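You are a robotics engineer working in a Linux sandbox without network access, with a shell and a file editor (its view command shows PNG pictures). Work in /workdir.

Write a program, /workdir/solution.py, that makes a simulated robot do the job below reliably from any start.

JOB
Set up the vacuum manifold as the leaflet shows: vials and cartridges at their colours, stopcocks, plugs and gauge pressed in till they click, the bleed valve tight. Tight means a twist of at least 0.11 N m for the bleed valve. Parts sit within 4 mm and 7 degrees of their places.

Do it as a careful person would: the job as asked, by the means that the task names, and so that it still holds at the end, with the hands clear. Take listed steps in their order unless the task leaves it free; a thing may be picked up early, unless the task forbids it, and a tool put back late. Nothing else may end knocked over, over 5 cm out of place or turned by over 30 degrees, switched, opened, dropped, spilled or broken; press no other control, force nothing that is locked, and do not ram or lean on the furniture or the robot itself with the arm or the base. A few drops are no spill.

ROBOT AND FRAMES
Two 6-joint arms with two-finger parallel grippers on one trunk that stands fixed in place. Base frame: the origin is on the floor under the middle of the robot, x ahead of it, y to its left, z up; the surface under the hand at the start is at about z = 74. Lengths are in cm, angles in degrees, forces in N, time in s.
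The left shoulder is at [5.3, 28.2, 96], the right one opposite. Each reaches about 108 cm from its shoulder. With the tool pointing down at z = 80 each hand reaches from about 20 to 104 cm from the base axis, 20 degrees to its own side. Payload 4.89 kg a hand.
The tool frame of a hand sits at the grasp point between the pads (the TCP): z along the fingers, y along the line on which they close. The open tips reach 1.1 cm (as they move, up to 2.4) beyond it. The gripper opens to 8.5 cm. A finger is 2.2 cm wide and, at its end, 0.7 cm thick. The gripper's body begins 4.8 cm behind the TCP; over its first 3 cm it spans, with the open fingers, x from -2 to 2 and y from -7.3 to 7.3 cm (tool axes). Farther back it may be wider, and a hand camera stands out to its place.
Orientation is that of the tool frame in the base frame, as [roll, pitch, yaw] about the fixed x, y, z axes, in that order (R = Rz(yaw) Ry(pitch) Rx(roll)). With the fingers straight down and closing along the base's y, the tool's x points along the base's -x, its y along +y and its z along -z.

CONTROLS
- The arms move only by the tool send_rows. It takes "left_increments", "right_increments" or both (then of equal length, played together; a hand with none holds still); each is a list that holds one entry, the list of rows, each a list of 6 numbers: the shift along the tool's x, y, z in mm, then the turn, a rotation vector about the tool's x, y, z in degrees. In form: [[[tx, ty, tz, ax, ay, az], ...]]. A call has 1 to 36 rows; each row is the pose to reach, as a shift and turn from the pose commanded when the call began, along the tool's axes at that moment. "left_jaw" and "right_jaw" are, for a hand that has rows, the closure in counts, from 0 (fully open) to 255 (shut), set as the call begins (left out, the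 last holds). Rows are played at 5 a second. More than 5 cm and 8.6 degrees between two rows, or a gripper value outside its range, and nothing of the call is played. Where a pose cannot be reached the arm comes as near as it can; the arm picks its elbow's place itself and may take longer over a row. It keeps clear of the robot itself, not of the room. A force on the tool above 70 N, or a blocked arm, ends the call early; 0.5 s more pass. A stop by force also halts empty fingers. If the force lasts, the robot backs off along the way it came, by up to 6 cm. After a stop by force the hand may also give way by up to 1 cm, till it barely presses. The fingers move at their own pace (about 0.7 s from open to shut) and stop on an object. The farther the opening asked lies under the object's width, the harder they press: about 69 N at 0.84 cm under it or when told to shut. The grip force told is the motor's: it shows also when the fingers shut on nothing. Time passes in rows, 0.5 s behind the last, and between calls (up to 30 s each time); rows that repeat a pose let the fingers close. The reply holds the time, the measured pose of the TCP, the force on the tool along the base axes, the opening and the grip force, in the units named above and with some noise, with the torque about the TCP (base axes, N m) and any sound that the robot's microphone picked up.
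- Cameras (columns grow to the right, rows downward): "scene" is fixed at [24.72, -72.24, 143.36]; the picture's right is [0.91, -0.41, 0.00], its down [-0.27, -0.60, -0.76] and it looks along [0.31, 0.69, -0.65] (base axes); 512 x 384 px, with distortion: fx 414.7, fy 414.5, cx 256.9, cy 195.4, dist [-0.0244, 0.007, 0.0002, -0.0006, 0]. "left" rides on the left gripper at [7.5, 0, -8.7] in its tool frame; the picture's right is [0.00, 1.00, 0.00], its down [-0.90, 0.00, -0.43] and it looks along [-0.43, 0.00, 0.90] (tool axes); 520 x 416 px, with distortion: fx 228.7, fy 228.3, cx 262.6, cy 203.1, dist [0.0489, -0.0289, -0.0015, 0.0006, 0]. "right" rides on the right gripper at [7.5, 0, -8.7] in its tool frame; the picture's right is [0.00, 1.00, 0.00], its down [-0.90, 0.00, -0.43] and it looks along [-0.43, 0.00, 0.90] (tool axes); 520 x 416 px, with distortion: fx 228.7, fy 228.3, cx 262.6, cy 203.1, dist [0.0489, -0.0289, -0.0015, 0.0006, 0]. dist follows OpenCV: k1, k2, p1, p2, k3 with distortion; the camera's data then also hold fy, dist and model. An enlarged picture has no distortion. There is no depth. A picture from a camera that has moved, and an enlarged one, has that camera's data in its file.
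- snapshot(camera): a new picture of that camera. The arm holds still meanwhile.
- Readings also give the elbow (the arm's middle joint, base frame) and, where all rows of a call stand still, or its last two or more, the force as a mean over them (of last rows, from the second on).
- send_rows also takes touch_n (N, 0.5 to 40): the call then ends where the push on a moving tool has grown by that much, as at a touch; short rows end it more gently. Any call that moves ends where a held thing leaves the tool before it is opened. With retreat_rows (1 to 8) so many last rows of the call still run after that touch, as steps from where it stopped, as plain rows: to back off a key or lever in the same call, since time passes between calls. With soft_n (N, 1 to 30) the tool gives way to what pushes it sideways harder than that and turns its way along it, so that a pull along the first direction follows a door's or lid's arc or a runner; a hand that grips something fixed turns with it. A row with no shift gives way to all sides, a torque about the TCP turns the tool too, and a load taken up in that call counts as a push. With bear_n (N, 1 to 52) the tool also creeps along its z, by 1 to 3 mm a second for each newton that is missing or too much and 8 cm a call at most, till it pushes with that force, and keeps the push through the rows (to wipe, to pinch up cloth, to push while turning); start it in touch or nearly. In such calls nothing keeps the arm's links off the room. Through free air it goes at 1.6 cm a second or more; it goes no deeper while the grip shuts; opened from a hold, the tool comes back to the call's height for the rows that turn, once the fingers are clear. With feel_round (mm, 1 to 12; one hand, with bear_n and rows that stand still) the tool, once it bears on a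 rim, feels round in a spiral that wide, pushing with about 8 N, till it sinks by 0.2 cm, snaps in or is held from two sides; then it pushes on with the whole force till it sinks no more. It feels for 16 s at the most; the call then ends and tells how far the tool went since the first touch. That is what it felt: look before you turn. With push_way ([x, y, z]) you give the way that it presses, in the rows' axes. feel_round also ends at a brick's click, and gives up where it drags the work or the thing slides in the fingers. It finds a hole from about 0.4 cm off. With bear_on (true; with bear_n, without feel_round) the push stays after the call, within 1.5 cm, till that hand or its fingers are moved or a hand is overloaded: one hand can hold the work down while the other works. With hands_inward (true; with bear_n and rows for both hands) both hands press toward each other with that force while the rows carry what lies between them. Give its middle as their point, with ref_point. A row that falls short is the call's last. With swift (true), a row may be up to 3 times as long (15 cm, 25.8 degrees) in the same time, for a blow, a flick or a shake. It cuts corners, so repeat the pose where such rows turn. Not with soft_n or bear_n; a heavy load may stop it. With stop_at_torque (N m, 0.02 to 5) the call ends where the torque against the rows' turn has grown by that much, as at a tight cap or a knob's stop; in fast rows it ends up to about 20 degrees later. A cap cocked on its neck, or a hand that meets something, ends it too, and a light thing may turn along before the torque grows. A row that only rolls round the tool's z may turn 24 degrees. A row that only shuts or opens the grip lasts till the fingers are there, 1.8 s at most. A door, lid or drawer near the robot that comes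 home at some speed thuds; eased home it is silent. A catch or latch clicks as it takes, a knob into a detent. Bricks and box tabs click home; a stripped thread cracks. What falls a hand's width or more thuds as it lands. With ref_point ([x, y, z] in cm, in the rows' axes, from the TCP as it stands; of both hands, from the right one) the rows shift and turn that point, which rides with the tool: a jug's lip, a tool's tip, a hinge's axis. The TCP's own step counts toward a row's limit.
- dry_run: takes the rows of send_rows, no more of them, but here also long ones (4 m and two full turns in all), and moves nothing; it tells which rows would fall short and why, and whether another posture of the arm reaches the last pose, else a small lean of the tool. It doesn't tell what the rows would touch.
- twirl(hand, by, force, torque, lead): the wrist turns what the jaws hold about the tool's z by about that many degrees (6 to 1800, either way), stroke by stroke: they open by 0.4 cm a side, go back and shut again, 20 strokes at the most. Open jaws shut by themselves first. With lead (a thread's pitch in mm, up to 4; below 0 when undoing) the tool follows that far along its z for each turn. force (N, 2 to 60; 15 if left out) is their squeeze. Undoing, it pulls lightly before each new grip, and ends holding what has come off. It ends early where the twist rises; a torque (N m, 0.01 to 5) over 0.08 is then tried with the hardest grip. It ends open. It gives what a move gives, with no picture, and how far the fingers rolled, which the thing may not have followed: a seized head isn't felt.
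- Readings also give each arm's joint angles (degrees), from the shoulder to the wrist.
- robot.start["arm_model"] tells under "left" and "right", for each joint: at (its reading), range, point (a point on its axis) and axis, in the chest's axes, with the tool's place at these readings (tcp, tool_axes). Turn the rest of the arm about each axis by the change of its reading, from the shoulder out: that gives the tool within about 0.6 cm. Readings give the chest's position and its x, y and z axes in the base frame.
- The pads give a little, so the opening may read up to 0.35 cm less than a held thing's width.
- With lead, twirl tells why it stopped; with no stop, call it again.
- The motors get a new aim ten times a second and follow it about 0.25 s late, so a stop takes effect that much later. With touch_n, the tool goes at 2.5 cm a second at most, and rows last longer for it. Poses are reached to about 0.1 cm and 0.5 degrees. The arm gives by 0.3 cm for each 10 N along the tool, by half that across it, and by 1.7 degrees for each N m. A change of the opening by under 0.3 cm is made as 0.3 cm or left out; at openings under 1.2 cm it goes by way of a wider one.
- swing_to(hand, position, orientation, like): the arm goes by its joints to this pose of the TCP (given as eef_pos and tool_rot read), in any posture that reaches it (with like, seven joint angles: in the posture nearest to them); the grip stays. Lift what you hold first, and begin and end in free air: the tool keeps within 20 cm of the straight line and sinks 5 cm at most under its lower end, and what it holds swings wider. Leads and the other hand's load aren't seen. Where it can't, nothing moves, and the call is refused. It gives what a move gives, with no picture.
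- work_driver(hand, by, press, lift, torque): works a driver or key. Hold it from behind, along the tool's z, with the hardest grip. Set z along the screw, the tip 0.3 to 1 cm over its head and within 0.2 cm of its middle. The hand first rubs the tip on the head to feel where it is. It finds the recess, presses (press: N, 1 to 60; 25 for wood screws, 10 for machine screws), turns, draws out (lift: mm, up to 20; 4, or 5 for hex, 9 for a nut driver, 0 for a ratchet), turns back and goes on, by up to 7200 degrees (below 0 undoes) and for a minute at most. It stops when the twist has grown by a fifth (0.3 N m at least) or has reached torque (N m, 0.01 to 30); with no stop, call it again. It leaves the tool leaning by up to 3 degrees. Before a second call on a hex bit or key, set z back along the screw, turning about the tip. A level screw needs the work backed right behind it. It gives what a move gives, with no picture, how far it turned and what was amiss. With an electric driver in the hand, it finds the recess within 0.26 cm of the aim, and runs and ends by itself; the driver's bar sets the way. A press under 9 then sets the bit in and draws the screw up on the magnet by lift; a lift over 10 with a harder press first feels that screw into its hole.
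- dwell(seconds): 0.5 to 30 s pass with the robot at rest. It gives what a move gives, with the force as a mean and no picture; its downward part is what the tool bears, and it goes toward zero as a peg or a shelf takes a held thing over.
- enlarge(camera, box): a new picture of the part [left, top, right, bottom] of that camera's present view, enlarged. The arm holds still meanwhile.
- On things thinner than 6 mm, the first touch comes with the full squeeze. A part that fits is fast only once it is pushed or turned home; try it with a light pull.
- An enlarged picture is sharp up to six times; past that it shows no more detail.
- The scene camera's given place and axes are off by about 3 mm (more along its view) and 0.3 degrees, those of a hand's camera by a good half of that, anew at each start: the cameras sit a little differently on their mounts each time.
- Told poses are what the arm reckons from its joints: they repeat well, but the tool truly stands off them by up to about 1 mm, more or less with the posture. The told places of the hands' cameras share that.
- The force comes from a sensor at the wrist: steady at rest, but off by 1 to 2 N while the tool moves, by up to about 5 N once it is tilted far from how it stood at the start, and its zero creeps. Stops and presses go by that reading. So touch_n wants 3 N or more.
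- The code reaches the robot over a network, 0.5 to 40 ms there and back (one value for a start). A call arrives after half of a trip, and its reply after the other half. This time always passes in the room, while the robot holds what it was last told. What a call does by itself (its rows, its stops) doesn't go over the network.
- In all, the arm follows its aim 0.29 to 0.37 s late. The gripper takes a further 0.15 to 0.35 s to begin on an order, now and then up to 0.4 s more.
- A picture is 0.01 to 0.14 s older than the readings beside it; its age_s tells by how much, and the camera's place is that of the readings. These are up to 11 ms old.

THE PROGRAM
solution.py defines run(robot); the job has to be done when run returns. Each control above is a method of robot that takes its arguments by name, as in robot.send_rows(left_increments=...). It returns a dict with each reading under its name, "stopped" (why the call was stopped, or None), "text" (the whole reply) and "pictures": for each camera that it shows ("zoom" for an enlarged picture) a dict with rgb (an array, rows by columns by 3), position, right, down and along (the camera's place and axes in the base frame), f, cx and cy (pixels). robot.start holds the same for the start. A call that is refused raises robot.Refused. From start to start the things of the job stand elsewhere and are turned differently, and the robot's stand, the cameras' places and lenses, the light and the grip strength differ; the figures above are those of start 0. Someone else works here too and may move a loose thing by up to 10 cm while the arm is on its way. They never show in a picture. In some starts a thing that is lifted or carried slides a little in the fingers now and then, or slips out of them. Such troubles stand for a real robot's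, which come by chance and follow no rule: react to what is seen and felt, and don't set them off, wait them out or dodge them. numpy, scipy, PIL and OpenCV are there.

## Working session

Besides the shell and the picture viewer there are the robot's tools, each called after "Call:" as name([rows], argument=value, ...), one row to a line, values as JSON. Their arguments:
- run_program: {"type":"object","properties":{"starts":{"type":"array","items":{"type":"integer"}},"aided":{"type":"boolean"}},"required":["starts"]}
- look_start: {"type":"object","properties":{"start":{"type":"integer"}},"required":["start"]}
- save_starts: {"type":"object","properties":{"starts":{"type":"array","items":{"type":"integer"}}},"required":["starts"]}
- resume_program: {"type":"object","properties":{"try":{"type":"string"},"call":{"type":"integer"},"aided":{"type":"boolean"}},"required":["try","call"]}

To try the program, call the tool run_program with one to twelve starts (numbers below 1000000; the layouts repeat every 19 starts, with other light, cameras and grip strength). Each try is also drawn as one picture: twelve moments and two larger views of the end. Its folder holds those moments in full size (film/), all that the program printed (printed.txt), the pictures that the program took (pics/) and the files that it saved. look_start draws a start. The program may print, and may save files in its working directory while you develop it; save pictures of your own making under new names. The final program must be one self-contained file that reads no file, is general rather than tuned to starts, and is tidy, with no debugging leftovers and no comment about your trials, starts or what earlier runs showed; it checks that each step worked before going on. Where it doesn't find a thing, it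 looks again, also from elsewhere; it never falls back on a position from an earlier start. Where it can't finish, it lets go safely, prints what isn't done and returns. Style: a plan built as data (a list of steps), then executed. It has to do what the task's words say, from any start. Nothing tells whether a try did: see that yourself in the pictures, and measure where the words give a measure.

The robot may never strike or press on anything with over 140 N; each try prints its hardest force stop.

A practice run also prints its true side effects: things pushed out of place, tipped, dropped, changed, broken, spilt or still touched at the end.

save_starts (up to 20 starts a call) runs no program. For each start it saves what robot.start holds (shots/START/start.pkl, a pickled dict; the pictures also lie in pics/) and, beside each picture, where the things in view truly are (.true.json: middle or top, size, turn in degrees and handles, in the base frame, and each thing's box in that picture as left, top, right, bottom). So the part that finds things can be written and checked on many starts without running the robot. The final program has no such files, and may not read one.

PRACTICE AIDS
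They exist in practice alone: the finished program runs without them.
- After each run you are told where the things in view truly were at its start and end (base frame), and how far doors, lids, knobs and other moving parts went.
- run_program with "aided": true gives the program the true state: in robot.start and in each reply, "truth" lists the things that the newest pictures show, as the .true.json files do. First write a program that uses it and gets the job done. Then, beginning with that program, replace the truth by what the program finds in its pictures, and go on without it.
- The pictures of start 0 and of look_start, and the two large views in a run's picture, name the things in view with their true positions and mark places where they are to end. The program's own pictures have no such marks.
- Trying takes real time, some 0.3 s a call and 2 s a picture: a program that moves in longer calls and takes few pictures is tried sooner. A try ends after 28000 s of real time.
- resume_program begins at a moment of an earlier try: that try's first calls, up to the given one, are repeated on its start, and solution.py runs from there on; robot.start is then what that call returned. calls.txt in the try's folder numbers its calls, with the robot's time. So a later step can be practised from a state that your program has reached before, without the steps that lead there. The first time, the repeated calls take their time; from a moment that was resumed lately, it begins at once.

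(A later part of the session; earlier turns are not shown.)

```bash
cd /workdir && cat src/i_*.py
```

```text
# ---------------------------------------------------------------- the plan

# seat: the part's place on the base; entry: how deep it goes in; turns: those it may have about its axis, with their cost;
# slants: of the fingers to its axis; skill: puts the held part at its place;
# finish: does what is still to do there, or tells that nothing is.
Step = namedtuple("Step", "label part base seat entry turns slants skill finish")


def build_plan(strip):
    """The leaflet's steps, for the places that the colours have on the strip. A step that comes again is a check."""
    straight, slanted = (0,), [slant for slant in SLANTS if abs(slant) <= 90]
    any_way, lengthwise = dict.fromkeys(ANY_TURN, 0), {0: 0, 180: 0}
    handle_to_strip = {yaw: 0.15 * (yaw != 180) + 0.001 * abs(yaw - 180) for yaw in ANY_TURN}
    colours = sorted(COLOURS, key=strip.get)
    stopcocks = [Step(f"stopcock at {c}", "stopcock", "lid", (0, strip[c], LID_PORT - 2.03), 2.03,
                      handle_to_strip, slanted, press_in, is_home) for c in colours]
    cartridges = [Step(f"{c} cartridge", f"{c} cartridge", "lid", (0, strip[c], LID_PORT + 1.7), 0.97,
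                       any_way, slanted, set_down, rests) for c in colours]
    return [
        Step("bleed valve", "valve", "tank", VALVE_PORT - Z * 0.75, 0.75, any_way, slanted, screw_in, is_tight),
        Step("gauge", "gauge", "tank", GAUGE_PORT - Z * 1.35, 1.4, any_way, slanted, press_in, is_home),
        Step("carrier", "carrier", "tank", Z * PLATE_TOP, TANK_TOP - PLATE_TOP, lengthwise, straight, set_down, rests),
        *[Step(f"{c} vial", f"{c} vial", "carrier", (0, strip[c], 0.68), CARRIER_TOP - 0.68,
               any_way, straight, set_down, rests) for c in colours],
        Step("lid", "lid", "tank", Z * (TANK_TOP - 0.72), 0.72, lengthwise, straight, set_down, rests),
        *[Step(f"{side} plug", "plug", "lid", (0, y, LID_PORT - 1.1), 1.1,
               any_way, slanted, press_in, is_home) for side, y in zip(("right", "left"), END_SLOTS)],
        *stopcocks * 2,
        *cartridges * 2,
    ]


def offsets(part, goal):
    """How far a part is from a goal: aside, above it, tilted, and turned."""
    off = part.pose.p - goal.pose.p
    return np.linalg.norm(off[:2]), off[2], angle(part.axis, Z), abs(wrap(heading(part.pose.R[:, 0]) - heading(goal.pose.R[:, 0])))


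def sits_at(step, part, goal):
    """Whether a part rests at its place, or stands in the port there."""
    aside, above, tilt, turned = offsets(part, goal)
    if step.finish is rests:
        return aside < 0.35 and above < 0.35 and tilt < 6 and (part.name not in LARGE or min(turned, 180 - turned) < 3)
    return part.fast or aside < 0.45 and above < step.entry + 0.1 and tilt < 15


def rests(bench, part, goal):
    return True


def is_tight(bench, part, goal):
    if part.fast and offsets(part, goal)[1] < 0.35:
        return True
    arm = bench.use(part.looked_at_by)
    opening = grip_in_place(bench, arm, part, part.pose)
    part.fast = tighten(arm)
    withdraw(arm, opening)
    confirm(bench, arm, part, goal)
    return False


def is_home(bench, part, goal):
    arm = bench.use(part.looked_at_by)
    if not part.fast:
        part.fast = tamp(bench, arm, part) or offsets(part, goal)[1] < 0.2
    elif part.kind == "stopcock" and offsets(part, goal)[3] > 3.5:
        turn_in_place(bench, arm, part, Pose(goal.pose.R, part.pose.p))
    else:
        return True
    confirm(bench, arm, part, goal)
    return False


def confirm(bench, arm, part, goal):
    """Measures how a part that was let go sits at its goal, and where the lid has got to."""
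    part.looked_at_by = None
    views, others = bench.views_of(arm, part.middle, max(part.shape.reach, 7), 2), bench.things(part)
    seated = Pose(swing(part.axis, Z) @ part.pose.R, goal.pose.p)
    fitted = [fit(part.at(pose), views, others, (0.3, 0.3, 0.3, 2, 2, 10)) for pose in (part.pose, seated)]
    if part.name not in LARGE and (part.kind == "stopcock" or max(thing.match for thing in fitted) < 0.6):
        fitted += standing(part.name, goal.pose.p, 0.4 if part.fast else goal.entry, views, others)
    seen = max(fitted, key=lambda thing: thing.score)
    note("confirm", arm, views[0], part.at(goal.pose), seen)
    if seen.match > 0.45:
        part.pose, part.looked_at_by = seen.pose, arm
    if goal.base.name == "lid":
        bench.refit(arm, [goal.base], views)
    print("     off", seen.pose.p - goal.pose.p, "tilt %.1f yaw %.1f" % offsets(seen, goal)[2:])


def attempt(bench, step):
    """Makes one move toward a step, or tells that the step is done."""
    bench.holes = [(step.part, seat_goals(bench, step)[0].pose.p, step.entry)]
    parts = bench.find(step.part)
    goal = seat_goals(bench, step)[0]
    for part in parts:
        if sits_at(step, part, goal):
            done = step.finish(bench, part, goal)
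            if done:
                bench.settle(part, step.label)
            return done
    pick = plan_move(bench, step, parts)
    arm, goal = bench.use(pick.arm), pick.goal
    if goal.base and goal.base.looked_at_by is not arm:
        before = goal.base.pose
        bench.measure(arm, goal.base, goal.pose.p)
        goal = goal._replace(pose=goal.base.pose @ before.inverse() @ goal.pose)
    describe(pick)
    take(bench, pick)
    fast = (step.skill if goal.final else set_down)(bench, arm, goal)
    part = let_go(bench, arm, pick.release, fast)
    bench.detours = [] if goal.final else [*bench.detours, goal.pose]
    arm.tried.clear()
    if goal.final:
        confirm(bench, arm, part, goal)
    return False


def carry_back(bench, arm):
    if arm.held:
        arm.follow([arm.pose.moved(Z * 3)], pace=0.5, touch_n=10)
        hover(bench, arm, Goal(bench.taken_from, 1.5))


def put_down(bench, arm):
    if arm.held:
        touch_down(arm, arm.pose.moved(Z * (TABLE - 1 - arm.part.bottom)))
        let_go(bench, arm, min(arm.gap + 0.8, OPEN))


def back_off(bench, arm):
    if arm.held:
        arm.dropped, arm.held = arm.part, None
    if arm.squeeze > 5 and arm.gap > 0.25:
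        arm.grip(min(arm.gap + 0.8, OPEN))
    if arm.pose.p[2] < TABLE + 26:
        arm.follow([backed(arm.pose, 3), backed(arm.pose, 3).moved(3 * Z)], pace=0.5, touch_n=15)


def recover(bench):
    """Frees the hands after trouble: what is still held is put back where it came from, and all is to be measured anew."""
    for arm, measure in itertools.product(bench.arms.values(), (carry_back, put_down, back_off)):
        try:
            measure(bench, arm)
        except (Trouble, bench.robot.Refused) as trouble:
            print(f"  {trouble}")
        if arm.dropped:
            bench.last_seen[arm.dropped.name], arm.dropped = arm.dropped.middle, None
    for thing in bench.things():
        thing.looked_at_by = None


def persist(bench, action, *arguments):
    """Repeats an action till it tells that it is done, and recovers from trouble; tells whether it got done."""
    troubles = 0
    for _ in range(16):
        try:
            if action(bench, *arguments):
                return True
        except (Trouble, bench.robot.Refused) as trouble:
            print(f"  {trouble}")
            recover(bench)
            troubles += 1
            if troubles == 6:
                break
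    return False


def clear_away(bench):
    for arm in bench.arms.values():
        bench.park(arm)
    return True


def run(robot):
    bench = Bench(robot)
    if not persist(bench, Bench.survey):
        print("Not done: the manifold isn't found, so nothing is set up.")
        return
    plan = build_plan(bench.strip)
    for step in plan:
        print("Check:" if step.label in bench.placed else "Step:", step.label)
        bench.doubt(step.label)
        if not persist(bench, attempt, step):
            break
    persist(bench, clear_away)
    left = [label for label in dict.fromkeys(step.label for step in plan) if label not in bench.placed]
    print("Not done: " + ", ".join(left) if left else "The manifold is set up.")
```

```bash
cd /workdir && cat src/h_*.py src/g_*.py
```

```text
# ------------------------------------------------------------------ skills

TIGHT, FIRM = 0.11, 52
PROBES = [np.zeros(3)] + [turn(Z, yaw) @ X * radius for radius, step in ((0.24, 60), (0.45, 40)) for yaw in range(0, 360, step)]


def proud(arm, pose):
    """How far the held part stands above this pose."""
    return arm.part.pose.p[2] - pose.p[2]


def check_hold(arm):
    """Measures how the held part sits in the fingers, where it may have slid or tipped; tells whether it is seen there."""
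    held = arm.part
    view = arm.look_at(held.middle, min(held.shape.reach * 1.2, 9))
    view.blocks.pop()
    across = arm.pose.R[:, 1]
    aside = unit(np.cross(across, held.axis if abs(across @ held.axis) < 0.9 else arm.pose.R[:, 2]))
    frame = np.c_[aside, across, np.cross(aside, across)]
    pivot = Z * held.pose.local(arm.pose(1.6 * Z))[2]

    def fitted(thing, loose):
        slack = (0.07 * loose, 0.05, 0.25 * loose, 0.4, 2.5 * loose, 4 * loose)
        return fit(thing, [view], (), slack, (0.3, 0.2, 0.12, 0.08, 0.05, 0.04), frame, pivot)

    found = fitted(held, 1)
    if found.match < 0.6:
        down = unit(across * across[2] - Z)
        moved = [held.at(held.pose.turned(turn(across, tip), held.pose(pivot)).moved(down * sunk))
                 for tip in range(-32, 33, 4) for sunk in np.arange(-0.9, 1.9, 0.3)]
        shifts = grid((0.2, 0.1), (0.1, 0.1), (0.1, 0.1)) @ frame.T
        scores = np.array([slide(thing, [view], shifts, gap=0.08) for thing in moved])
        likely = [held.at(moved[k].pose.moved(shifts[scores[k].argmax()])) for k in np.argsort(-scores.max(1))[:4]]
        slid = max((fitted(thing, 2) for thing in likely), key=lambda thing: thing.score)
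        note("slid?", arm, view, found, slid)
        if slid.match > max(found.match + 0.2, 0.5) and slid.match * slid.seen > 1.3 * found.match * found.seen:
            found = slid
    note("hold", arm, view, held, found)
    if found.match > 0.4:
        arm.held = found.at(arm.pose.inverse() @ found.pose)
    return found.match > 0.4


def last_look(bench, arm, part):
    """Makes sure that a part is still there, and corrects its place across the line of sight."""
    view = arm.look_at(part.middle, min(part.shape.reach + 1.5, 9))
    near, far = (fit(part, [view], bench.things(part), (0.3, 0.3, 0.05, 0.5, 0.5, 1.5), (*first, 0.15, 0.1, 0.06),
                     swing(Z, view.eye - part.middle)) for first in ((0.2,), (0.5, 0.3)))
    again = far if far.match > near.match + 0.15 else near
    note("last", arm, view, part, again)
    if again.match > (0.5 if part.name in LARGE else 0.35):
        part.pose = again.pose
    elif again.seen > 0.5 * view.outline(part)[4].sum():
        raise Trouble(f"the {part.name} is no longer where it was")


def feel_table(arm, grasp):
    """Brings the open fingertips down on the table, and lifts them so that they just clear it when they are shut."""
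    start = arm.pose
    arm.follow([start.moved(-0.5 * Z)], pace=0.08, touch_n=4)
    longer = (tip_at(grasp.width) - tip_at(grasp.opening)) * -start.R[2, 2]
    state(arm, "table %.2f" % (arm.pose.p[2] - start.p[2]))
    arm.send([Pose(start.R, arm.pose.p + Z * (longer + 0.04))] * 2)


def close_on(bench, arm, part, grasp, exact=True):
    """Grips a part as planned or, where that needn't be exact, by a narrower piece of it."""
    arm.travel(backed(part.pose @ grasp.pose, 5), bench.things(), gap=grasp.opening)
    arm.tried.append(part.pose @ grasp.pose)
    last_look(bench, arm, part)
    pose = part.pose @ grasp.pose
    arm.move(backed(pose, 3), pace=1.5)
    arm.follow([pose], pace=0.3, touch_n=8)
    if arm.pose.apart(pose)[0] > 0.4:
        raise Trouble(f"the fingers met something on their way to the {part.name}")
    if pose(hand_shape(round(grasp.width, 1)).hull)[:, 2].min() < TABLE + 0.2:
        feel_table(arm, grasp)
    arm.grip(max(grasp.width - grasp.squeeze, 0))
    state(arm, "grip")
    narrowest = grasp.width - 0.55
    if not exact and arm.room(arm.pose, bench.things(part), arm.gap) > -0.15:
        narrowest = min(narrowest, HOLDS[part.kind].width - 0.2)
    if arm.squeeze < 8 or not narrowest < arm.gap < grasp.width + 0.5:
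        raise Trouble(f"the fingers missed the {part.name}")


def take(bench, pick):
    arm, part = pick.arm, pick.part
    close_on(bench, arm, part, pick.grasp, exact=pick.goal.base is not None)
    bench.loose.remove(part)
    bench.taken_from = part.pose.moved(pick.exit[-1] * [1, 1, 0])
    held = arm.pose.inverse() @ part.pose
    arm.held, arm.held_gap = part.at(held.moved(Y * (pick.grasp.pose.inverse().p - held.p))), arm.gap
    arm.move(*[arm.pose.moved(shift) for shift in pick.exit], pace=1.0)


def withdraw(arm, opening):
    arm.grip(opening)
    arm.move(backed(arm.pose, 1.5), backed(arm.pose, 4), pace=1.0)


def let_go(bench, arm, opening, fast=False):
    """Opens the fingers and draws them back; gives the part as it was left."""
    part, arm.held = arm.part, None
    part.fast = fast
    bench.loose.append(part)
    withdraw(arm, opening)
    return part


def hover(bench, arm, goal):
    """Carries the held part over its goal; gives the pose that it is to have, as the camera sees both from there."""
    arm.travel(arm.holding(goal.pose.moved(Z * (goal.entry + 2.2))), bench.things())
    if not check_hold(arm) and goal.base:
        raise Trouble(f"the {arm.held.name} isn't held as it should be")
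    pose, part = goal.pose, arm.part
    if goal.base and part.name not in LARGE:
        view = arm.look_at(pose(Z * goal.entry), 9)
        base = fit(goal.base, [view], bench.things(goal.base), (0.15, 0.15, 0.06, 0.1, 0.1, 0.4), (0.3, 0.2, 0.12, 0.08, 0.06))
        note("aim", arm, view, goal.base, base)
        if base.match > 0.4:
            pose = base.pose @ goal.base.pose.inverse() @ pose
        elif base.match < 0.3:
            raise Trouble(f"the {base.name} is no longer where it was")
    if not (goal.final and part.kind in ("stopcock", *LARGE)):
        pose = Pose(swing(part.axis, pose.R[:, 2]) @ part.pose.R, pose.p)
    if goal.final and arm.room(arm.holding(pose), bench.things(), arm.gap) < -0.05:
        raise Trouble(f"the {part.name} has slid too far in the fingers")
    arm.move(arm.holding(pose.moved(Z * (goal.entry + 1.8))), pace=1.0)
    arm.tare, arm.clicked = arm.force, False
    return pose


def touch_down(arm, pose):
    """Goes over a pose of the tool, and down toward it till something bears."""
    depth = arm.pose.p[2] - pose.p[2]
    if arm.pose.apart(pose.moved(Z * depth))[0] > 0.1:
        arm.move(pose.moved(Z * depth), pace=1.0)
    arm.follow([pose], pace=0.15 if depth < 5 else 0.3, touch_n=4)


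def press(arm, most, depth):
    """Pushes straight down by this depth at most, giving way to the sides, till something clicks or bears so much."""
    lowest = arm.pose.p[2] - depth
    for _ in range(40):
        if arm.clicked or arm.load[2] > most - 1 or arm.pose.p[2] < lowest or not arm.lean(min(max(arm.load[2], 0) + 9, most + 3)):
            break
    state(arm, "press %d" % _)


def relax(arm):
    """Takes the push and the side forces off what is under the tool."""
    for _ in range(6):
        if np.linalg.norm(arm.load - Z) < 2:
            break
        arm.lean(1 + 0.15 * max(arm.load[2], 0))
    state(arm, "relax")


def is_caught(arm):
    """Whether something keeps the held part from moving to either side."""
    across = unit(arm.pose.R[:, 1] * [1, 1, 0])
    for way in (across, -across):
        for _ in range(7):
            arm.send([arm.pose.moved(0.12 * way)] * 2)
            if arm.load @ way < -5:
                break
        else:
            return False
        state(arm, "caught %d" % _)
    relax(arm)
    return True


def landings(arm, pose, entry):
    """Lowers the held part till it bears, and again a little aside while that is on the rim; yields its height over the pose."""
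    for shift in PROBES:
        touch_down(arm, arm.holding(pose.moved(shift - Z)))
        height = proud(arm, pose)
        state(arm, "touch %.2f" % height)
        yield height
        relax(arm)
        arm.move(arm.pose.moved(Z * (min(entry, 1.5) + 0.5)), pace=1.0)
        if abs(height - entry) > 0.45:
            break
    raise Trouble(f"the {arm.held.name} doesn't find its place")


def set_down(bench, arm, goal):
    """Sets the held part down at its goal."""
    pose = hover(bench, arm, goal)
    for height in landings(arm, pose, goal.entry):
        press(arm, 6, height + 1)
        if not goal.entry or proud(arm, pose) < min(goal.entry * 0.6, 1.5):
            relax(arm)
            return False


def press_in(bench, arm, goal):
    """Presses the held part into its port, even if it turns in the fingers meanwhile; tells whether it clicked."""
    pose = hover(bench, arm, goal)
    arm.held_gap = None
    for height in landings(arm, pose, goal.entry):
        press(arm, 20, goal.entry + 0.7)
        if arm.clicked or proud(arm, pose) < height - 0.12:
            press(arm, FIRM, goal.entry + 0.5 - (height - proud(arm, pose)))
            relax(arm)
            if not (arm.clicked or is_caught(arm)):
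                raise Trouble(f"the {arm.held.name} gave way in the fingers")
            return arm.clicked


def tamp(bench, arm, part):
    """Presses on a part that stands in its port with the shut fingertips; tells whether it clicked."""
    top, things = part.pose(Z * part.shape.high[2]), bench.things(part)
    poses = [Pose(turn(Z, yaw) @ DOWN, top + Z * tip_at(0)) for yaw in (0, 45, -45, 90, -90)]
    pose = max(poses, key=lambda pose: arm.room(pose.moved(-Z), things, 0, far=1.0))
    arm.travel(pose.moved(Z * 2), bench.things(), gap=0)
    arm.tare, arm.clicked = arm.force, False
    touch_down(arm, pose.moved(-Z * 0.8))
    state(arm, "tamp")
    press(arm, FIRM + 4, 2.2)
    relax(arm)
    arm.move(arm.pose.moved(Z * 3), pace=1.5)
    return arm.clicked


def grip_in_place(bench, arm, part, pose):
    """Grips a part from above where it stands, so that it can be turned to this pose; gives the opening to let go with."""
    things = bench.things(part)
    options = [(grasp.cost + end[0], grasp, end[2]) for grasp in feasible(arm, part, grasps(part, (0,)), things)
               if (end := best_goal(arm, grasp, [Goal(pose)], things, {}))]
    if not options:
        raise Trouble(f"there is no way to turn the {part.name}")
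    _, grasp, opening = min(options, key=lambda option: option[0])
    close_on(bench, arm, part, grasp)
    return opening


def turn_in_place(bench, arm, part, pose):
    """Turns a part in its port to the heading of this pose."""
    opening = grip_in_place(bench, arm, part, pose)
    way, start = wrap(heading(pose.R[:, 0]) - heading(part.pose.R[:, 0])), arm.pose
    if abs(arm.joints[-1] + way * arm.chain.place(arm.joints)[2][-1, 2]) > 180:
        way -= 360 * np.sign(way)
    arm.follow([start.turned(turn(Z, way * share), part.pose.p) for share in np.linspace(0, 1, int(abs(way) / 4) + 3)], stop_at_torque=0.4)
    part.pose = part.pose.turned(turn(Z, heading(arm.pose.R @ start.R.T @ X)), part.pose.p)
    state(arm, "turn %.1f %s" % (way, arm.torque))
    withdraw(arm, opening)


def twist(arm, torque):
    """Turns what is between the fingers a little farther, with the hardest grip; tells whether it bears this torque."""
    if arm.joints[-1] > 120:
        arm.move(arm.pose @ Pose(turn(Z, -45)))
    arm.grip(0)
    reply = arm.send([arm.pose @ Pose(turn(Z, roll)) for roll in range(1, 31)], stop_at_torque=torque)
    state(arm, "twist %s" % arm.torque)
    return bool(reply["stopped"])


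def tighten(arm):
    """Turns the valve that is between the fingers in its thread; tells whether it got tight."""
    for _ in range(6):
        reply = arm.read(arm.robot.twirl(hand=arm.side, by=1800, force=25, torque=1.5 * TIGHT, lead=0.8))
        state(arm, "twirl")
        if reply["stopped"] and twist(arm, 1.2 * TIGHT):
            return True
    return False


def screw_in(bench, arm, goal):
    """Sets the held part on its thread and, if it is held from above, screws it in; tells whether it is tight."""
    pose = hover(bench, arm, goal)
    next(landings(arm, pose, goal.entry))
    arm.send([arm.pose] * 5, bear_n=8, feel_round=3, push_way=(-Z @ arm.pose.R).tolist())
    relax(arm)
    if angle(arm.pose.R[:, 2], -Z) > 8:
        return False
    part, arm.held = arm.held, None
    tight = tighten(arm)
    arm.held = part
    return tight


# --------------------------------------------------------- choosing a move

EASY = 1.6


def seat_goals(bench, step):
    """The place of a step, with each turn that the part may have there; the one that it should have comes first."""
    base = bench.named(step.base)[0]
    return sorted((Goal(base.pose @ Pose(turn(Z, yaw), step.seat), step.entry, base, True, cost)
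                   for yaw, cost in step.turns.items()), key=lambda goal: goal.cost)


def rack_goals(bench, part):
    """The free holes of the part's own rack."""
    goals = []
    for rack in bench.named(rack_of(part.name)):
        for hole in rack.shape.holes:
            foot = rack.pose([*hole.at, rack_floor(part.name)])
            if not any(overlap(part.at(Pose(p=foot)), other) for other in bench.loose):
                goals += [Goal(Pose(turn(Z, yaw), foot), hole.z - rack_floor(part.name), rack, cost=1.0) for yaw in ANY_TURN]
    return goals


def places_on(bench, arm, nearest):
    """A grid of places on the arm's side of the table, within the area where things stood."""
    places = np.array([[x, y * arm.sign, TABLE] for x in range(nearest, 84, 3) for y in range(-6, 52, 3)], float)
    return places[[bench.margin(place) > 2 for place in places]]


def clear_spots(bench, arm, part):
    """Places on the table with room around them, the roomiest and nearest first."""
    things, places = bench.things(part), places_on(bench, arm, 42) + Z * 1.5
    room = np.min([thing.distance(places) for thing in things], axis=0)
    worth = np.minimum(room, 9) - 0.04 * np.linalg.norm(places - part.middle, axis=1)
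    spots = []
    for k in np.argsort(-worth):
        if room[k] > part.shape.reach + 1 and all(np.linalg.norm(places[k] - spot) > 8 for spot in spots):
            spots.append(places[k])
    return spots[:3]


def table_goals(part, spot, yaw, tilt):
    """The part at a spot, tilted with its head toward yaw: as it is rolled now, and rolled otherwise."""
    level = part.axis * [1, 1, 0] if abs(part.axis[2]) < 0.999 else X
    R = turn(Z, yaw - heading(level)) @ swing(part.axis, turn(np.cross(Z, level), tilt) @ Z) @ part.pose.R
    goals = []
    for roll in ANY_TURN:
        pose = Pose(R @ turn(Z, roll), spot - R @ (Z * part.shape.middle))
        goals.append(Goal(pose.moved(Z * (TABLE - part.at(pose).bottom)), cost=0.004 * abs(wrap(roll))))
    return goals


def roomy_goals(bench, arm, part, tilts):
    """Places where there is room on the table for a large part that is tilted so far about its length."""
    things, goals = bench.things(part), []
    for place, yaw in itertools.product(places_on(bench, arm, 36), range(0, 180, 15)):
        footprint = Pose(turn(Z, yaw), place)(part.shape.hull)
        ends = footprint[part.shape.hull[:, 1].argmin()], footprint[part.shape.hull[:, 1].argmax()]
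        if min(map(bench.margin, ends)) > -2 and (room := clearance(footprint, things, 3)) > 1.2:
            for flip, tilt in itertools.product((0, 180), tilts):
                pose = Pose(turn(Z, yaw + flip) @ turn(Y, tilt), place)
                goals.append(Goal(pose.moved(Z * (TABLE - part.at(pose).bottom)),
                                  cost=0.01 * np.linalg.norm(place - part.middle) + 0.1 * (3 - room)))
    return goals


def straight_move(bench, arm, part, step, things):
    """A way to bring the part to its place with one grasp, or None."""
    return plan_pick(arm, part, feasible(arm, part, grasps(part, step.slants), things), seat_goals(bench, step), things)


def move_to_rack(bench, arm, part, things):
    return plan_pick(arm, part, feasible(arm, part, grasps(part, SLANTS), things), rack_goals(bench, part), things)


def move_aside(bench, arm, part, onward=lambda laid, things: 0):
    """A way to put the part down in the clear, in a pose not yet tried from which the way onward costs little; or None."""
    things, best, least = bench.things(part), None, np.inf
    options = feasible(arm, part, grasps(part, SLANTS), things)
    if abs(part.axis[2]) < 0.7:
        options = sorted(options + feasible(arm, part, pinches(part), things, 0.0), key=lambda grasp: grasp.cost)
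    if any(way_out(arm, part, grasp, things) for grasp in options):
        tilts = (90, 107, 180) if part.axis[2] < -0.9 else (90,)
        for spot, tilt, yaw in itertools.product(clear_spots(bench, arm, part), tilts, (135, 180, 90, -135, 45, -90, 0, -45)):
            goals = table_goals(part, spot, yaw * arm.sign, tilt)
            tried = any(np.linalg.norm(pose.p - goals[0].pose.p) < 1 for pose in bench.detours)
            if least >= EASY and not tried and (pick := plan_pick(arm, part, options, goals, things)):
                if (cost := onward(part.at(pick.goal.pose), things)) < least:
                    best, least = pick, cost
    return best


def move_upright(bench, arm, part):
    """A way to stand a large part that has tipped over on its foot, or to raise it so far that it settles there; or None."""
    things = bench.things(part)
    ways = [(grasps(part, SLANTS), (0,))] + [(clamps(part), (40, -40))] * (part.name == "carrier")
    for candidates, tilts in ways:
        options = feasible(arm, part, candidates, things)
        if options and (pick := plan_pick(arm, part, options, roomy_goals(bench, arm, part, tilts), things)):
            return pick
    return None


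def detour(bench, arm, part, step):
    """A way to stand the part in its rack, or to lay it down elsewhere, so that it can be grasped better; or None."""
    def seated(laid, things):
        onward = straight_move(bench, arm, laid, step, things)
        return onward.cost if onward and onward.cost < EASY else np.inf

    def racked(laid, things):
        onward = move_to_rack(bench, arm, laid, things)
        return onward.cost - 0.6 if onward else np.inf

    if part.name in LARGE:
        return part.axis[2] < 0.9 and move_upright(bench, arm, part)
    return (step.slants != (0,) and move_aside(bench, arm, part, seated)
            or move_to_rack(bench, arm, part, bench.things(part)) or move_aside(bench, arm, part, racked))


def plan_move(bench, step, parts):
    """The next move toward a step: straight to its place, or by a detour, or of a part that is in the way."""
    impatience = 0.4 * len(bench.detours)
    for rank in (0, 1):
        pairs = [(bench.arms_for(part.middle)[rank], part) for part in parts]
        picks = []
        for arm, part in sorted(pairs, key=lambda pair: -pair[1].axis[2]):
            if all(pick.cost > 0.6 for pick in picks) and (pick := straight_move(bench, arm, part, step, bench.things(part))):
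                picks.append(pick)
        best = min(picks, key=lambda pick: pick.cost, default=None)
        if best and best.cost < EASY + impatience:
            return best
        for arm, part in pairs:
            if pick := detour(bench, arm, part, step):
                picks.append(pick._replace(cost=pick.cost + 0.6 + impatience))
                if pick.cost < EASY:
                    break
        if picks:
            return min(picks, key=lambda pick: pick.cost)
    for part in parts:
        for other in sorted(bench.loose, key=lambda thing: thing.distance(part.middle[None])[0])[:3]:
            if other.name not in LARGE and np.linalg.norm(other.middle - part.middle) < 8:
                for arm in bench.arms_for(other.middle):
                    if pick := move_aside(bench, arm, other):
                        return pick
    raise Trouble(f"there is no way to take the {step.part}")
```

```bash
cd /workdir && cat src/f_*.py src/e_*.py
```

```text
# ------------------------------------------------------- choosing a grasp

ANY_TURN = range(0, 360, 15)
SLANTS = (0, *(sign * slant for slant in (30, 42, 54, 66, 78, 90, 110, 130, 150) for sign in (1, -1)), 180)

# width: where the pads grip; widest: what they must pass; depths: of a grip along the axis, from the top;
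# levels: of a slanted grip, from the tip; squeeze: how far under the width the jaws are sent.
Hold = namedtuple("Hold", "width widest depths levels squeeze")
HOLDS = {
    "valve": Hold(2.58, 2.58, (1.15,), (2.4,), OPEN),
    "gauge": Hold(4.18, 4.18, (1.7, 1.2), (3.4,), OPEN),
    "carrier": Hold(1.36, 1.36, (2.0,), (7.0, 6.2), OPEN),
    "lid": Hold(1.7, 1.7, (2.1,), (3.0,), OPEN),
    "vial": Hold(1.74, 1.78, (1.4, 1.0), (6.3,), 0.4),
    "plug": Hold(1.38, 1.38, (1.2,), (2.4, 2.7), OPEN),
    "stopcock": Hold(1.3, 1.3, (1.4, 0.55), (3.4, 3.9), OPEN),
    "cartridge": Hold(1.56, 2.02, (1.6,), (5.4, 4.4), 0.4),
}
Grasp = namedtuple("Grasp", "pose width widest opening squeeze cost")
# entry: how far above the goal the part meets the base that takes it; final: whether it is to stay there.
Goal = namedtuple("Goal", "pose entry base final cost", defaults=(0.0, None, False, 0.0))
Pick = namedtuple("Pick", "arm part grasp exit goal release cost")


def grasps(part, slants):
    """Ways to hold a part, as poses of the tool in the part's frame; a slant is the angle of the fingers to its axis."""
    hold, top = HOLDS[part.kind], part.shape.high[2]
    up = part.pose.R.T @ Z
    standing = abs(up[2]) > 0.97
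    first = -heading(part.pose.R[:, 0]) * np.sign(up[2]) if standing else heading(up)
    rolls = first + np.array(ANY_TURN if abs(up[2]) > 0.7 else (0, 180))
    levels = hold.levels if up[2] > -0.9 else [level - lift for level in hold.levels[:1] for lift in (0.4, 0.85)]
    for slant, roll in itertools.product(slants, rolls):
        R = turn(Z, roll) @ turn(Y, slant) @ DOWN
        tilt = angle(R[:, 2], -up)
        if tilt > 58:
            continue
        width, centre = hold.width if slant else hold.widest, np.zeros(3)
        if part.kind == "stopcock" and slant:
            lever = max(1.23 * abs(R[0, 1]) + 0.26 * abs(R[1, 1]), width / 2)
            width, centre = lever + width / 2, R[:, 1] * np.sign(R[0, 1]) * (lever - width / 2) / 2
        tip = tip_at(width)
        if slant == 0:
            anchors = [(top - depth, Z * tip, 0.1 * k) for k, depth in enumerate(hold.depths)]
        elif slant == 180:
            anchors = [(level + 0.7, Z * tip, 0) for level in hold.levels[:1]]
        else:
            outward = R.T @ turn(Z, roll) @ X * np.sign(slant)
            corner = Z * tip - X * 1.1 * np.clip(3 * outward[0], -1, 1)
            bites = [hold.width / 2 * share - 0.11 for share in ((1.2,) if standing else (1, 0.75))]
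            anchors = [(level, corner + outward * min(bite, 1.2), 0.15 * k + 0.3 * j)
                       for k, level in enumerate(levels) for j, bite in enumerate(bites)]
        for level, anchor, cost in anchors:
            pose, widest = Pose(R, centre + Z * level - R @ anchor), max(width, hold.widest)
            cost += 0.004 * max(tilt, min(abs(slant), 180 - abs(slant))) + 0.2 * (slant < 0)
            if hand_shape(round(width, 1)).distance(pose.local(part.shape.hull)).min() > -0.1:
                yield from (Grasp(pose, width, widest, widest + spare, hold.squeeze, cost + 0.25 * (spare < 1)) for spare in (1.3, 0.7))


def pinches(part):
    """Ways to pinch a lying part across any of its widths, well enough to move it into the clear."""
    points = part.pose(part.shape.skin(0.12))
    level, lifts = part.middle[2] - part.bottom, (0.12, 0.5) if part.bottom < TABLE + 0.25 else (-0.2, 0.12, 0.5)
    for yaw, tilt, lean in itertools.product(ANY_TURN, (0, 25, -25), (0, 15, -15)):
        R = turn(Z, heading(part.axis) + yaw) @ turn(Y, tilt) @ turn(X, lean) @ DOWN
        local = (points - part.middle) @ R
        for aside, lift in itertools.product(np.arange(-3, 3.1, 0.5), lifts):
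            sink = (level - lift + aside * R[2, 0] - 1.1 * abs(R[2, 0])) / -R[2, 2] - 1.5 * abs(R[2, 1])
            between = local[(np.abs(local[:, 0] - aside) < 1.1) & (local[:, 2] < sink)]
            if len(between) < 20:
                continue
            low, high = between[:, 1].min(), between[:, 1].max()
            a, b = between[between[:, 1] < low + 0.03], between[between[:, 1] > high - 0.03]
            skew = np.linalg.norm(np.maximum(0, np.maximum(a.min(0) - b.max(0), b.min(0) - a.max(0))[::2])) / (high - low)
            edge = min(min(1.1 - np.abs(side[:, 0] - aside).min(), sink - side[:, 2].min()) for side in (a, b))
            width, beside = high - low, np.ptp(local[np.abs(local[:, 0] - aside) < 1.35, 1])
            if skew < 0.4 and edge > 0.14 and beside < width + 0.2 < OPEN - 0.3:
                pose = Pose(R, part.middle + R @ (aside, (low + high) / 2, sink - tip_at(width)))
                for spare in (1.1, 0.5):
                    yield Grasp(part.pose.inverse() @ pose, width, width, min(width + spare, OPEN), HOLDS[part.kind].squeeze,
                                0.5 + 2 * skew + 1.5 * max(0.5 - edge, 0) + 0.005 * (abs(tilt) + 2 * abs(lean)) + 0.4 * (spare < 1))


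def clamps(part):
    """Ways to hold the carrier between its foot and its top, where it lies on its side."""
    down = -X * np.sign(part.pose.R[2, 0])
    for flip, y, tilt in itertools.product((0, 180), (2.3, -2.3, 4.8, -4.8), (0, 20, -20)):
        R = np.c_[np.cross(Z, down), Z, down] @ turn(Z, flip) @ turn(Y, tilt)
        pose = Pose(R, (0, y, CARRIER_TOP / 2) - R[:, 2] * tip_at(CARRIER_TOP))
        yield Grasp(pose, CARRIER_TOP, CARRIER_TOP, CARRIER_TOP + 1.6, OPEN, 0.1 * abs(y) + 0.01 * abs(tilt))


def backed(pose, distance):
    return pose.moved(-pose.R[:, 2] * distance)


def over_table(pose, gap):
    """Whether the fingertips clear the table, and the rest of the hand keeps well off it."""
    points = hand_shape(round(gap, 1)).hull
    return (points @ pose.R[2] - 0.56 * (points[:, 2] < -2)).min() + pose.p[2] > TABLE + 0.04


def ease(arm, pose, gap, things, least=0.1):
    """The cost of the hand going to a pose along its fingers: high where it is tight, None where it can't."""
    if not over_table(pose, gap):
        return None
    room = 0.7
    for distance in (0, 1, 2.5, 4.5):
        room = min(room, arm.room(backed(pose, distance), things, gap, far=0.7))
        if room < least:
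            return None
    joints = arm.reach(pose, things)
    if joints is None or any(arm.reach(backed(pose, 5).moved(lift * Z), things) is None for lift in (0, 4)):
        return None
    return 2 * (0.7 - room) + 0.002 * abs(joints[-1])


def way_out(arm, part, grasp, things):
    """The shifts by which a held part comes free, or None."""
    pose, hull = part.pose @ grasp.pose, part.pose(part.shape.hull)
    snug = clearance(hull, things, 0.15) - 0.06
    along = part.axis * [1, 1, 0]
    across = np.cross(Z, along)
    ways = [[]] + [[part.axis * 3.5]] * int(0.7 < part.axis[2] < 0.999) + [[0.15 * Z + shift * length] for length in (1.2, 2.5, 4) for shift in (along, across, -across, -along)]
    for way in ways:
        corners = [np.zeros(3), *way, (way[-1] if way else 0) + Z * 4]
        shifts = np.vstack([np.linspace(a, b, 7)[1:] for a, b in zip(corners, corners[1:])])
        if all(clearance(hull + s, things, 0.2) > snug and arm.room(pose.moved(s), things, grasp.width, far=0.2) > 0.08 for s in shifts):
            return corners[1:]
    return None


def feasible(arm, part, candidates, things, spread=9.0):
    """Those of the grasps that the arm can make where the part is, with their whole cost, the best first."""
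    options, least = [], 9.0
    for grasp in sorted(candidates, key=lambda grasp: grasp.cost):
        if grasp.cost > least + spread:
            break
        pose = part.pose @ grasp.pose
        cost = ease(arm, pose, grasp.opening, things)
        if cost is not None:
            tried = sum(distance < 1.5 and degrees < 20 for distance, degrees in map(pose.apart, arm.tried))
            options.append(grasp._replace(cost=grasp.cost + cost + 0.6 * tried))
            least = min(least, options[-1].cost)
    return sorted(options, key=lambda grasp: grasp.cost)


def best_goal(arm, grasp, goals, things, known):
    """The cost, the goal and the opening to let go with, for the goal that suits a grasp best; or None."""
    best = None
    ends = [(goal, goal.pose @ grasp.pose) for goal in goals]
    ends = sorted((end for end in ends if over_table(end[1], grasp.width)), key=lambda end: end[0].cost - 0.01 * np.vdot(DOWN, end[1].R))
    for (goal, pose), spare in itertools.product(ends, (0.5, 0)):
        release = grasp.widest + 0.45 + spare
        cost = goal.cost + 0.2 * (not spare) + 0.005 * max(np.degrees(np.arccos(min(-pose.R[2, 2], 1))) - 45, 0)
        if best and cost + 0.12 > best[0]:
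            continue
        key = (*np.round(pose.p * 8), *np.round(pose.R.ravel() * 8), round(release, 1))
        if key not in known:
            neighbours = [thing for thing in things if thing.shape.reach < 5]
            free = arm.room(pose.moved(-0.25 * Z), neighbours, grasp.width, far=0.2) > 0.1
            known[key] = ease(arm, pose, release, things) if free else None
        if known[key] is not None and (not best or cost + known[key] < best[0]):
            best = cost + known[key], goal, release
    return best


def plan_pick(arm, part, options, goals, things):
    """The best way to take a part with one of the grasps and to put it at one of the goals; or None."""
    best, known = None, {}
    for grasp in options:
        if best and grasp.cost >= best.cost - 0.12:
            break
        end = best_goal(arm, grasp, goals, things, known)
        if end and (not best or grasp.cost + end[0] < best.cost):
            way = way_out(arm, part, grasp, things)
            best = Pick(arm, part, grasp, way, end[1], end[2], grasp.cost + end[0]) if way else best
    return best


# --------------------------------------------------- what is on the table

RACKS = ("vial rack", "cartridge rack", "stopcock rack", "plug rack", "gauge rack")
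PARTS = {"valve": 1, "stopcock": 4, "plug": 2, **{f"{c} {kind}": 1 for kind in ("vial", "cartridge") for c in COLOURS},
         "gauge": 1, "lid": 1, "carrier": 1}


# Where a camera stands from what it looks at, ahead and outward, and how the hand is turned there.
STANDPOINTS = ((-2, 9, 0), (-11, 0, 0), (-2, -9, 0), (-12, 10, 0), (12, -6, 150), (12, 6, -150),
               (-12, -10, 0), (5, 0, 0), (-19, 4, 0), (-19, -6, 0))


def hidden_share(part, eye, others):
    points = part.pose(part.shape.hull)
    return np.mean(np.any([other.hides(points, eye, -0.05) for other in others], axis=0))


def slack_of(thing):
    if abs(thing.axis[2]) < 0.999 and thing.name != "leaflet":
        return FREE
    return (1.0, 1.0, 0.15, 0.5, 0.5, 20) if thing.shape.reach > 5 else UPRIGHT


def read_strip(tank, views):
    """Where each colour is on the strip, as a place along the tank."""
    points = tank.pose([[-4.6, y, PLATE_TOP] for y in SLOTS])
    votes = {colour: np.zeros(4) for colour in COLOURS}
    for view, colour in itertools.product(views, COLOURS):
        at = view.project(points)
        votes[colour] += sample(view.map(colour), at) * view.shows(at) * ~tank.hides(points, view.eye, -0.04)
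    order = max(itertools.permutations(COLOURS), key=lambda order: sum(votes[c][k] for k, c in enumerate(order)))
    return dict(zip(order, SLOTS))


class Bench:
    """The arms, and where things are: the fixed and the placed ones, and the parts that are still loose."""

    def __init__(self, robot):
        self.robot = robot
        self.arms = {side: Arm(robot, side) for side in ("right", "left")}
        self.fixed, self.loose, self.wanted = [], [], dict(PARTS)
        self.placed, self.last_seen, self.holes = {}, {}, []
        self.strip = self.taken_from = None
        self.area = np.zeros((0, 2), np.float32)
        self.detours = []

    def things(self, *but):
        return [thing for thing in self.fixed + self.loose if thing not in but]

    def named(self, name):
        return [thing for thing in self.fixed if thing.name == name]

    def margin(self, place):
        """How far a place lies inside the area where things have stood."""
        return cv2.pointPolygonTest(self.area, tuple(place[:2]), True)

    def missing(self):
        counts = {name: count - sum(t.name == name for t in self.loose) for name, count in self.wanted.items()}
        return {name: count for name, count in counts.items() if count > 0}

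    def settle(self, part, label):
        """Notes that a part is at its place."""
        if part.name in LARGE and part.pose.R[:, 0] @ self.named("tank")[0].pose.R[:, 0] < 0:
            part.pose = part.pose @ Pose(turn(Z, 180))
        self.wanted[part.name] -= 1
        self.placed[label] = part
        self.loose.remove(part)
        self.fixed.append(part)

    def doubt(self, label):
        """Counts a placed part as loose again, so that it is looked at anew."""
        if part := self.placed.pop(label, None):
            self.wanted[part.name] += 1
            part.looked_at_by = None
            self.fixed.remove(part)
            self.loose.append(part)

    def arms_for(self, point):
        """The arms, the handier one for this place first."""
        return sorted(self.arms.values(), key=lambda arm: -arm.sign * (point[1] + 10 * arm.sign * (not arm.parked)))

    def park(self, arm):
        if not arm.parked:
            arm.travel(arm.parking, self.things(), pace=4.8)

    def use(self, arm):
        """Gives an arm the table to itself."""
        for other in self.arms.values():
            if other is not arm:
                self.park(other)
        return arm

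    def sweep(self, arm, height, offset=0):
        """Views from above of an arm's half of the table."""
        views = []
        for row, y in enumerate((48, 28, 8)):
            for x in (42, 56, 70, 83)[::-1 if row % 2 else 1]:
                pose = Pose(DOWN, (x + offset, (y + offset) * arm.sign, TABLE + height))
                if arm.chain.solve(pose) is not None and arm.room(pose, self.things(), arm.gap) > 2:
                    arm.travel(pose, self.things(), pace=4.8)
                    views.append(arm.look())
        return views

    def survey(self):
        """The first look at everything."""
        self.fixed, self.loose, views = [], [], []
        for arm in self.arms.values():
            self.use(arm).travel(Pose(DOWN, (56, 40 * arm.sign, 104)), ())
            arm.calibrate()
            raw = self.sweep(arm, 30.5)
            grey = np.median(np.vstack([view.raw[::8, ::8].reshape(-1, 3) for view in raw]), axis=0)
            arm.balance = grey.mean() / grey
            views += [view.balanced(arm.balance) for view in raw]
        for offset in (7, -6):
            self.fixed += find_large(["tank"], views)
            if self.fixed:
                break
            views = [view for arm in self.arms.values() for view in self.sweep(self.use(arm), 31, offset)]
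        if not self.fixed:
            raise Trouble("the tank isn't seen")
        self.strip = read_strip(self.fixed[0], views)
        self.fixed += find_leaflet(self.fixed[0], views)
        self.search(views, LARGE)
        self.fixed += find_large(RACKS, views, self.things())
        self.search(views, PARTS)
        return True

    def search(self, views, names):
        """Looks in the views for those of the named parts that are missing."""
        wanted = {name: count for name, count in self.missing().items() if name in names}
        for name in [name for name in LARGE if wanted.pop(name, 0)]:
            found = find_large([name], views, self.things())
            if all(thing.match < 0.7 for thing in found):
                found += choose(find_fallen(name, views, self.things()), {name: 1}, (), 0.35)
            self.loose += sorted(found, key=lambda thing: thing.score)[-1:]
        if wanted:
            self.loose += find_small(wanted, views, self.things(), self.holes)
        outlines = [thing.pose(thing.shape.hull)[:, :2] for thing in self.things()]
        self.area = cv2.convexHull(np.float32(np.vstack([self.area, *outlines])))[:, 0]

    def views_of(self, arm, point, half, count=3, part=None):
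        """Close views of a place from several sides, enlarged to show so many cm round it; least hidden for a part there."""
        things, poses = self.things(), []
        for x, y, yaw in STANDPOINTS:
            R = turn(Z, yaw * arm.sign) @ DOWN
            for height in (14, 20, 27):
                z = max(TABLE + height, point[2] + height - 4, point[2] + 1.5 * half - 7)
                pose = Pose(R, (point[0] + x, point[1] + y * arm.sign, z) - R[:, 0] * MOUNT.p[0])
                if arm.reach(pose, things) is not None and arm.room(pose, things, arm.gap) > 2.5:
                    poses.append(pose)
                    break
        if part and part.axis[2] < 0.9:
            hidden = [hidden_share(part, pose(MOUNT.p), self.things(part)) for pose in poses]
            poses = [poses[k] for k in np.argsort(np.maximum(hidden, min(hidden, default=0) + 0.15), kind="stable")]
        views = []
        for pose in poses[:count]:
            arm.travel(pose, things)
            views.append(arm.look_at(point, half))
        return views

    def refit(self, arm, things, views):
        """Fits those of the things anew that the views show well; gives the ones that aren't there any more."""
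        gone = []
        for thing in things:
            showing = [view for view in views if view.shows(view.project(thing.middle), 25) or thing.shape.reach > 5]
            if len(showing) >= 2:
                others = self.things(thing)
                again = fit(thing, showing, others, slack_of(thing))
                if thing.kind == "rack" and again.match < 0.7 and again.seen > 3 * thing.shape.reach:
                    moved = find_large([thing.name], showing, [other for other in others if other.shape.reach > 5])
                    again = max([again, *(rate(rack, showing, others) for rack in moved)], key=lambda rack: rack.score)
                if again.match > 0.4:
                    thing.pose, thing.match, thing.looked_at_by = again.pose, again.match, arm
                elif again.seen > 3 * thing.shape.reach and not thing.fast:
                    gone.append(thing)
        return gone

    def measure(self, arm, base, point):
        """Measures with an arm's own camera where a base is, and the others of its kind."""
        views = self.views_of(arm, point, 11)
        self.refit(arm, [thing for thing in self.fixed if thing.kind == base.kind], views)

    def study(self, part):
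        """Takes a close look at a loose part and at those around it."""
        arm = self.use(self.arms_for(part.middle)[0])
        views = self.views_of(arm, part.middle, max(10, part.shape.reach), part=part)
        self.refit(arm, [rack for rack in self.fixed if rack.kind == "rack" and rack.distance(part.middle[None])[0] < 5], views)
        near = [thing for thing in self.loose if thing is part or thing.shape.reach < 5 and thing.distance(part.middle[None])[0] < 9]
        part.looked_at_by = arm
        gone = self.refit(arm, near, views)
        if part not in gone and part.match < 0.75:
            others, large = self.things(part), part.name in LARGE
            for rival in find_large([part.name], views, others) if large else find_small({part.name: 1}, views, others, self.holes):
                if (large or overlap(rival, part)) and rival.match > part.match + 0.03:
                    part.pose, part.match = rival.pose, rival.match
        part.pose = part.pose.moved(Z * max(TABLE - part.bottom, 0))
        for thing in gone:
            self.loose.remove(thing)
            self.last_seen[thing.name] = thing.middle
        self.search(views, [thing.name for thing in gone])

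    def look_round(self):
        """Looks for the parts that have gone, round where they were last seen."""
        while self.last_seen:
            name, place = self.last_seen.popitem()
            if name in self.missing():
                arm = self.use(self.arms_for(place)[0])
                self.search(self.views_of(arm, np.r_[place[:2], TABLE + 3], 19, 6), [name])

    def look_everywhere(self, name):
        """Looks all over the table, and then round each thing that can hide it, till a part of this name is known."""
        for (height, offset), arm in itertools.product(((30, 6), (24, -5)), self.arms_for(self.fixed[0].middle)):
            if not any(thing.name == name for thing in self.loose):
                self.search(self.sweep(self.use(arm), height, offset), [name])
        for cover in sorted((t for t in self.fixed if t.kind in ("rack", "tank")), key=lambda t: t.name != rack_of(name)):
            if not any(thing.name == name for thing in self.loose):
                arm = self.use(self.arms_for(cover.middle)[0])
                views = self.views_of(arm, cover.middle, cover.shape.reach + 2, 6)
                self.refit(arm, [cover], views)
                self.search(views, [name])

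    def find(self, name):
        """The loose parts of a name, after a close look at each."""
        for _ in range(9):
            self.look_round()
            self.look_everywhere(name)
            parts = [thing for thing in self.loose if thing.name == name]
            unsure = [part for part in parts if not part.looked_at_by]
            if not unsure:
                break
            self.study(unsure[0])
        if unsure or not parts:
            raise Trouble(f"no {name} is found")
        return parts
```

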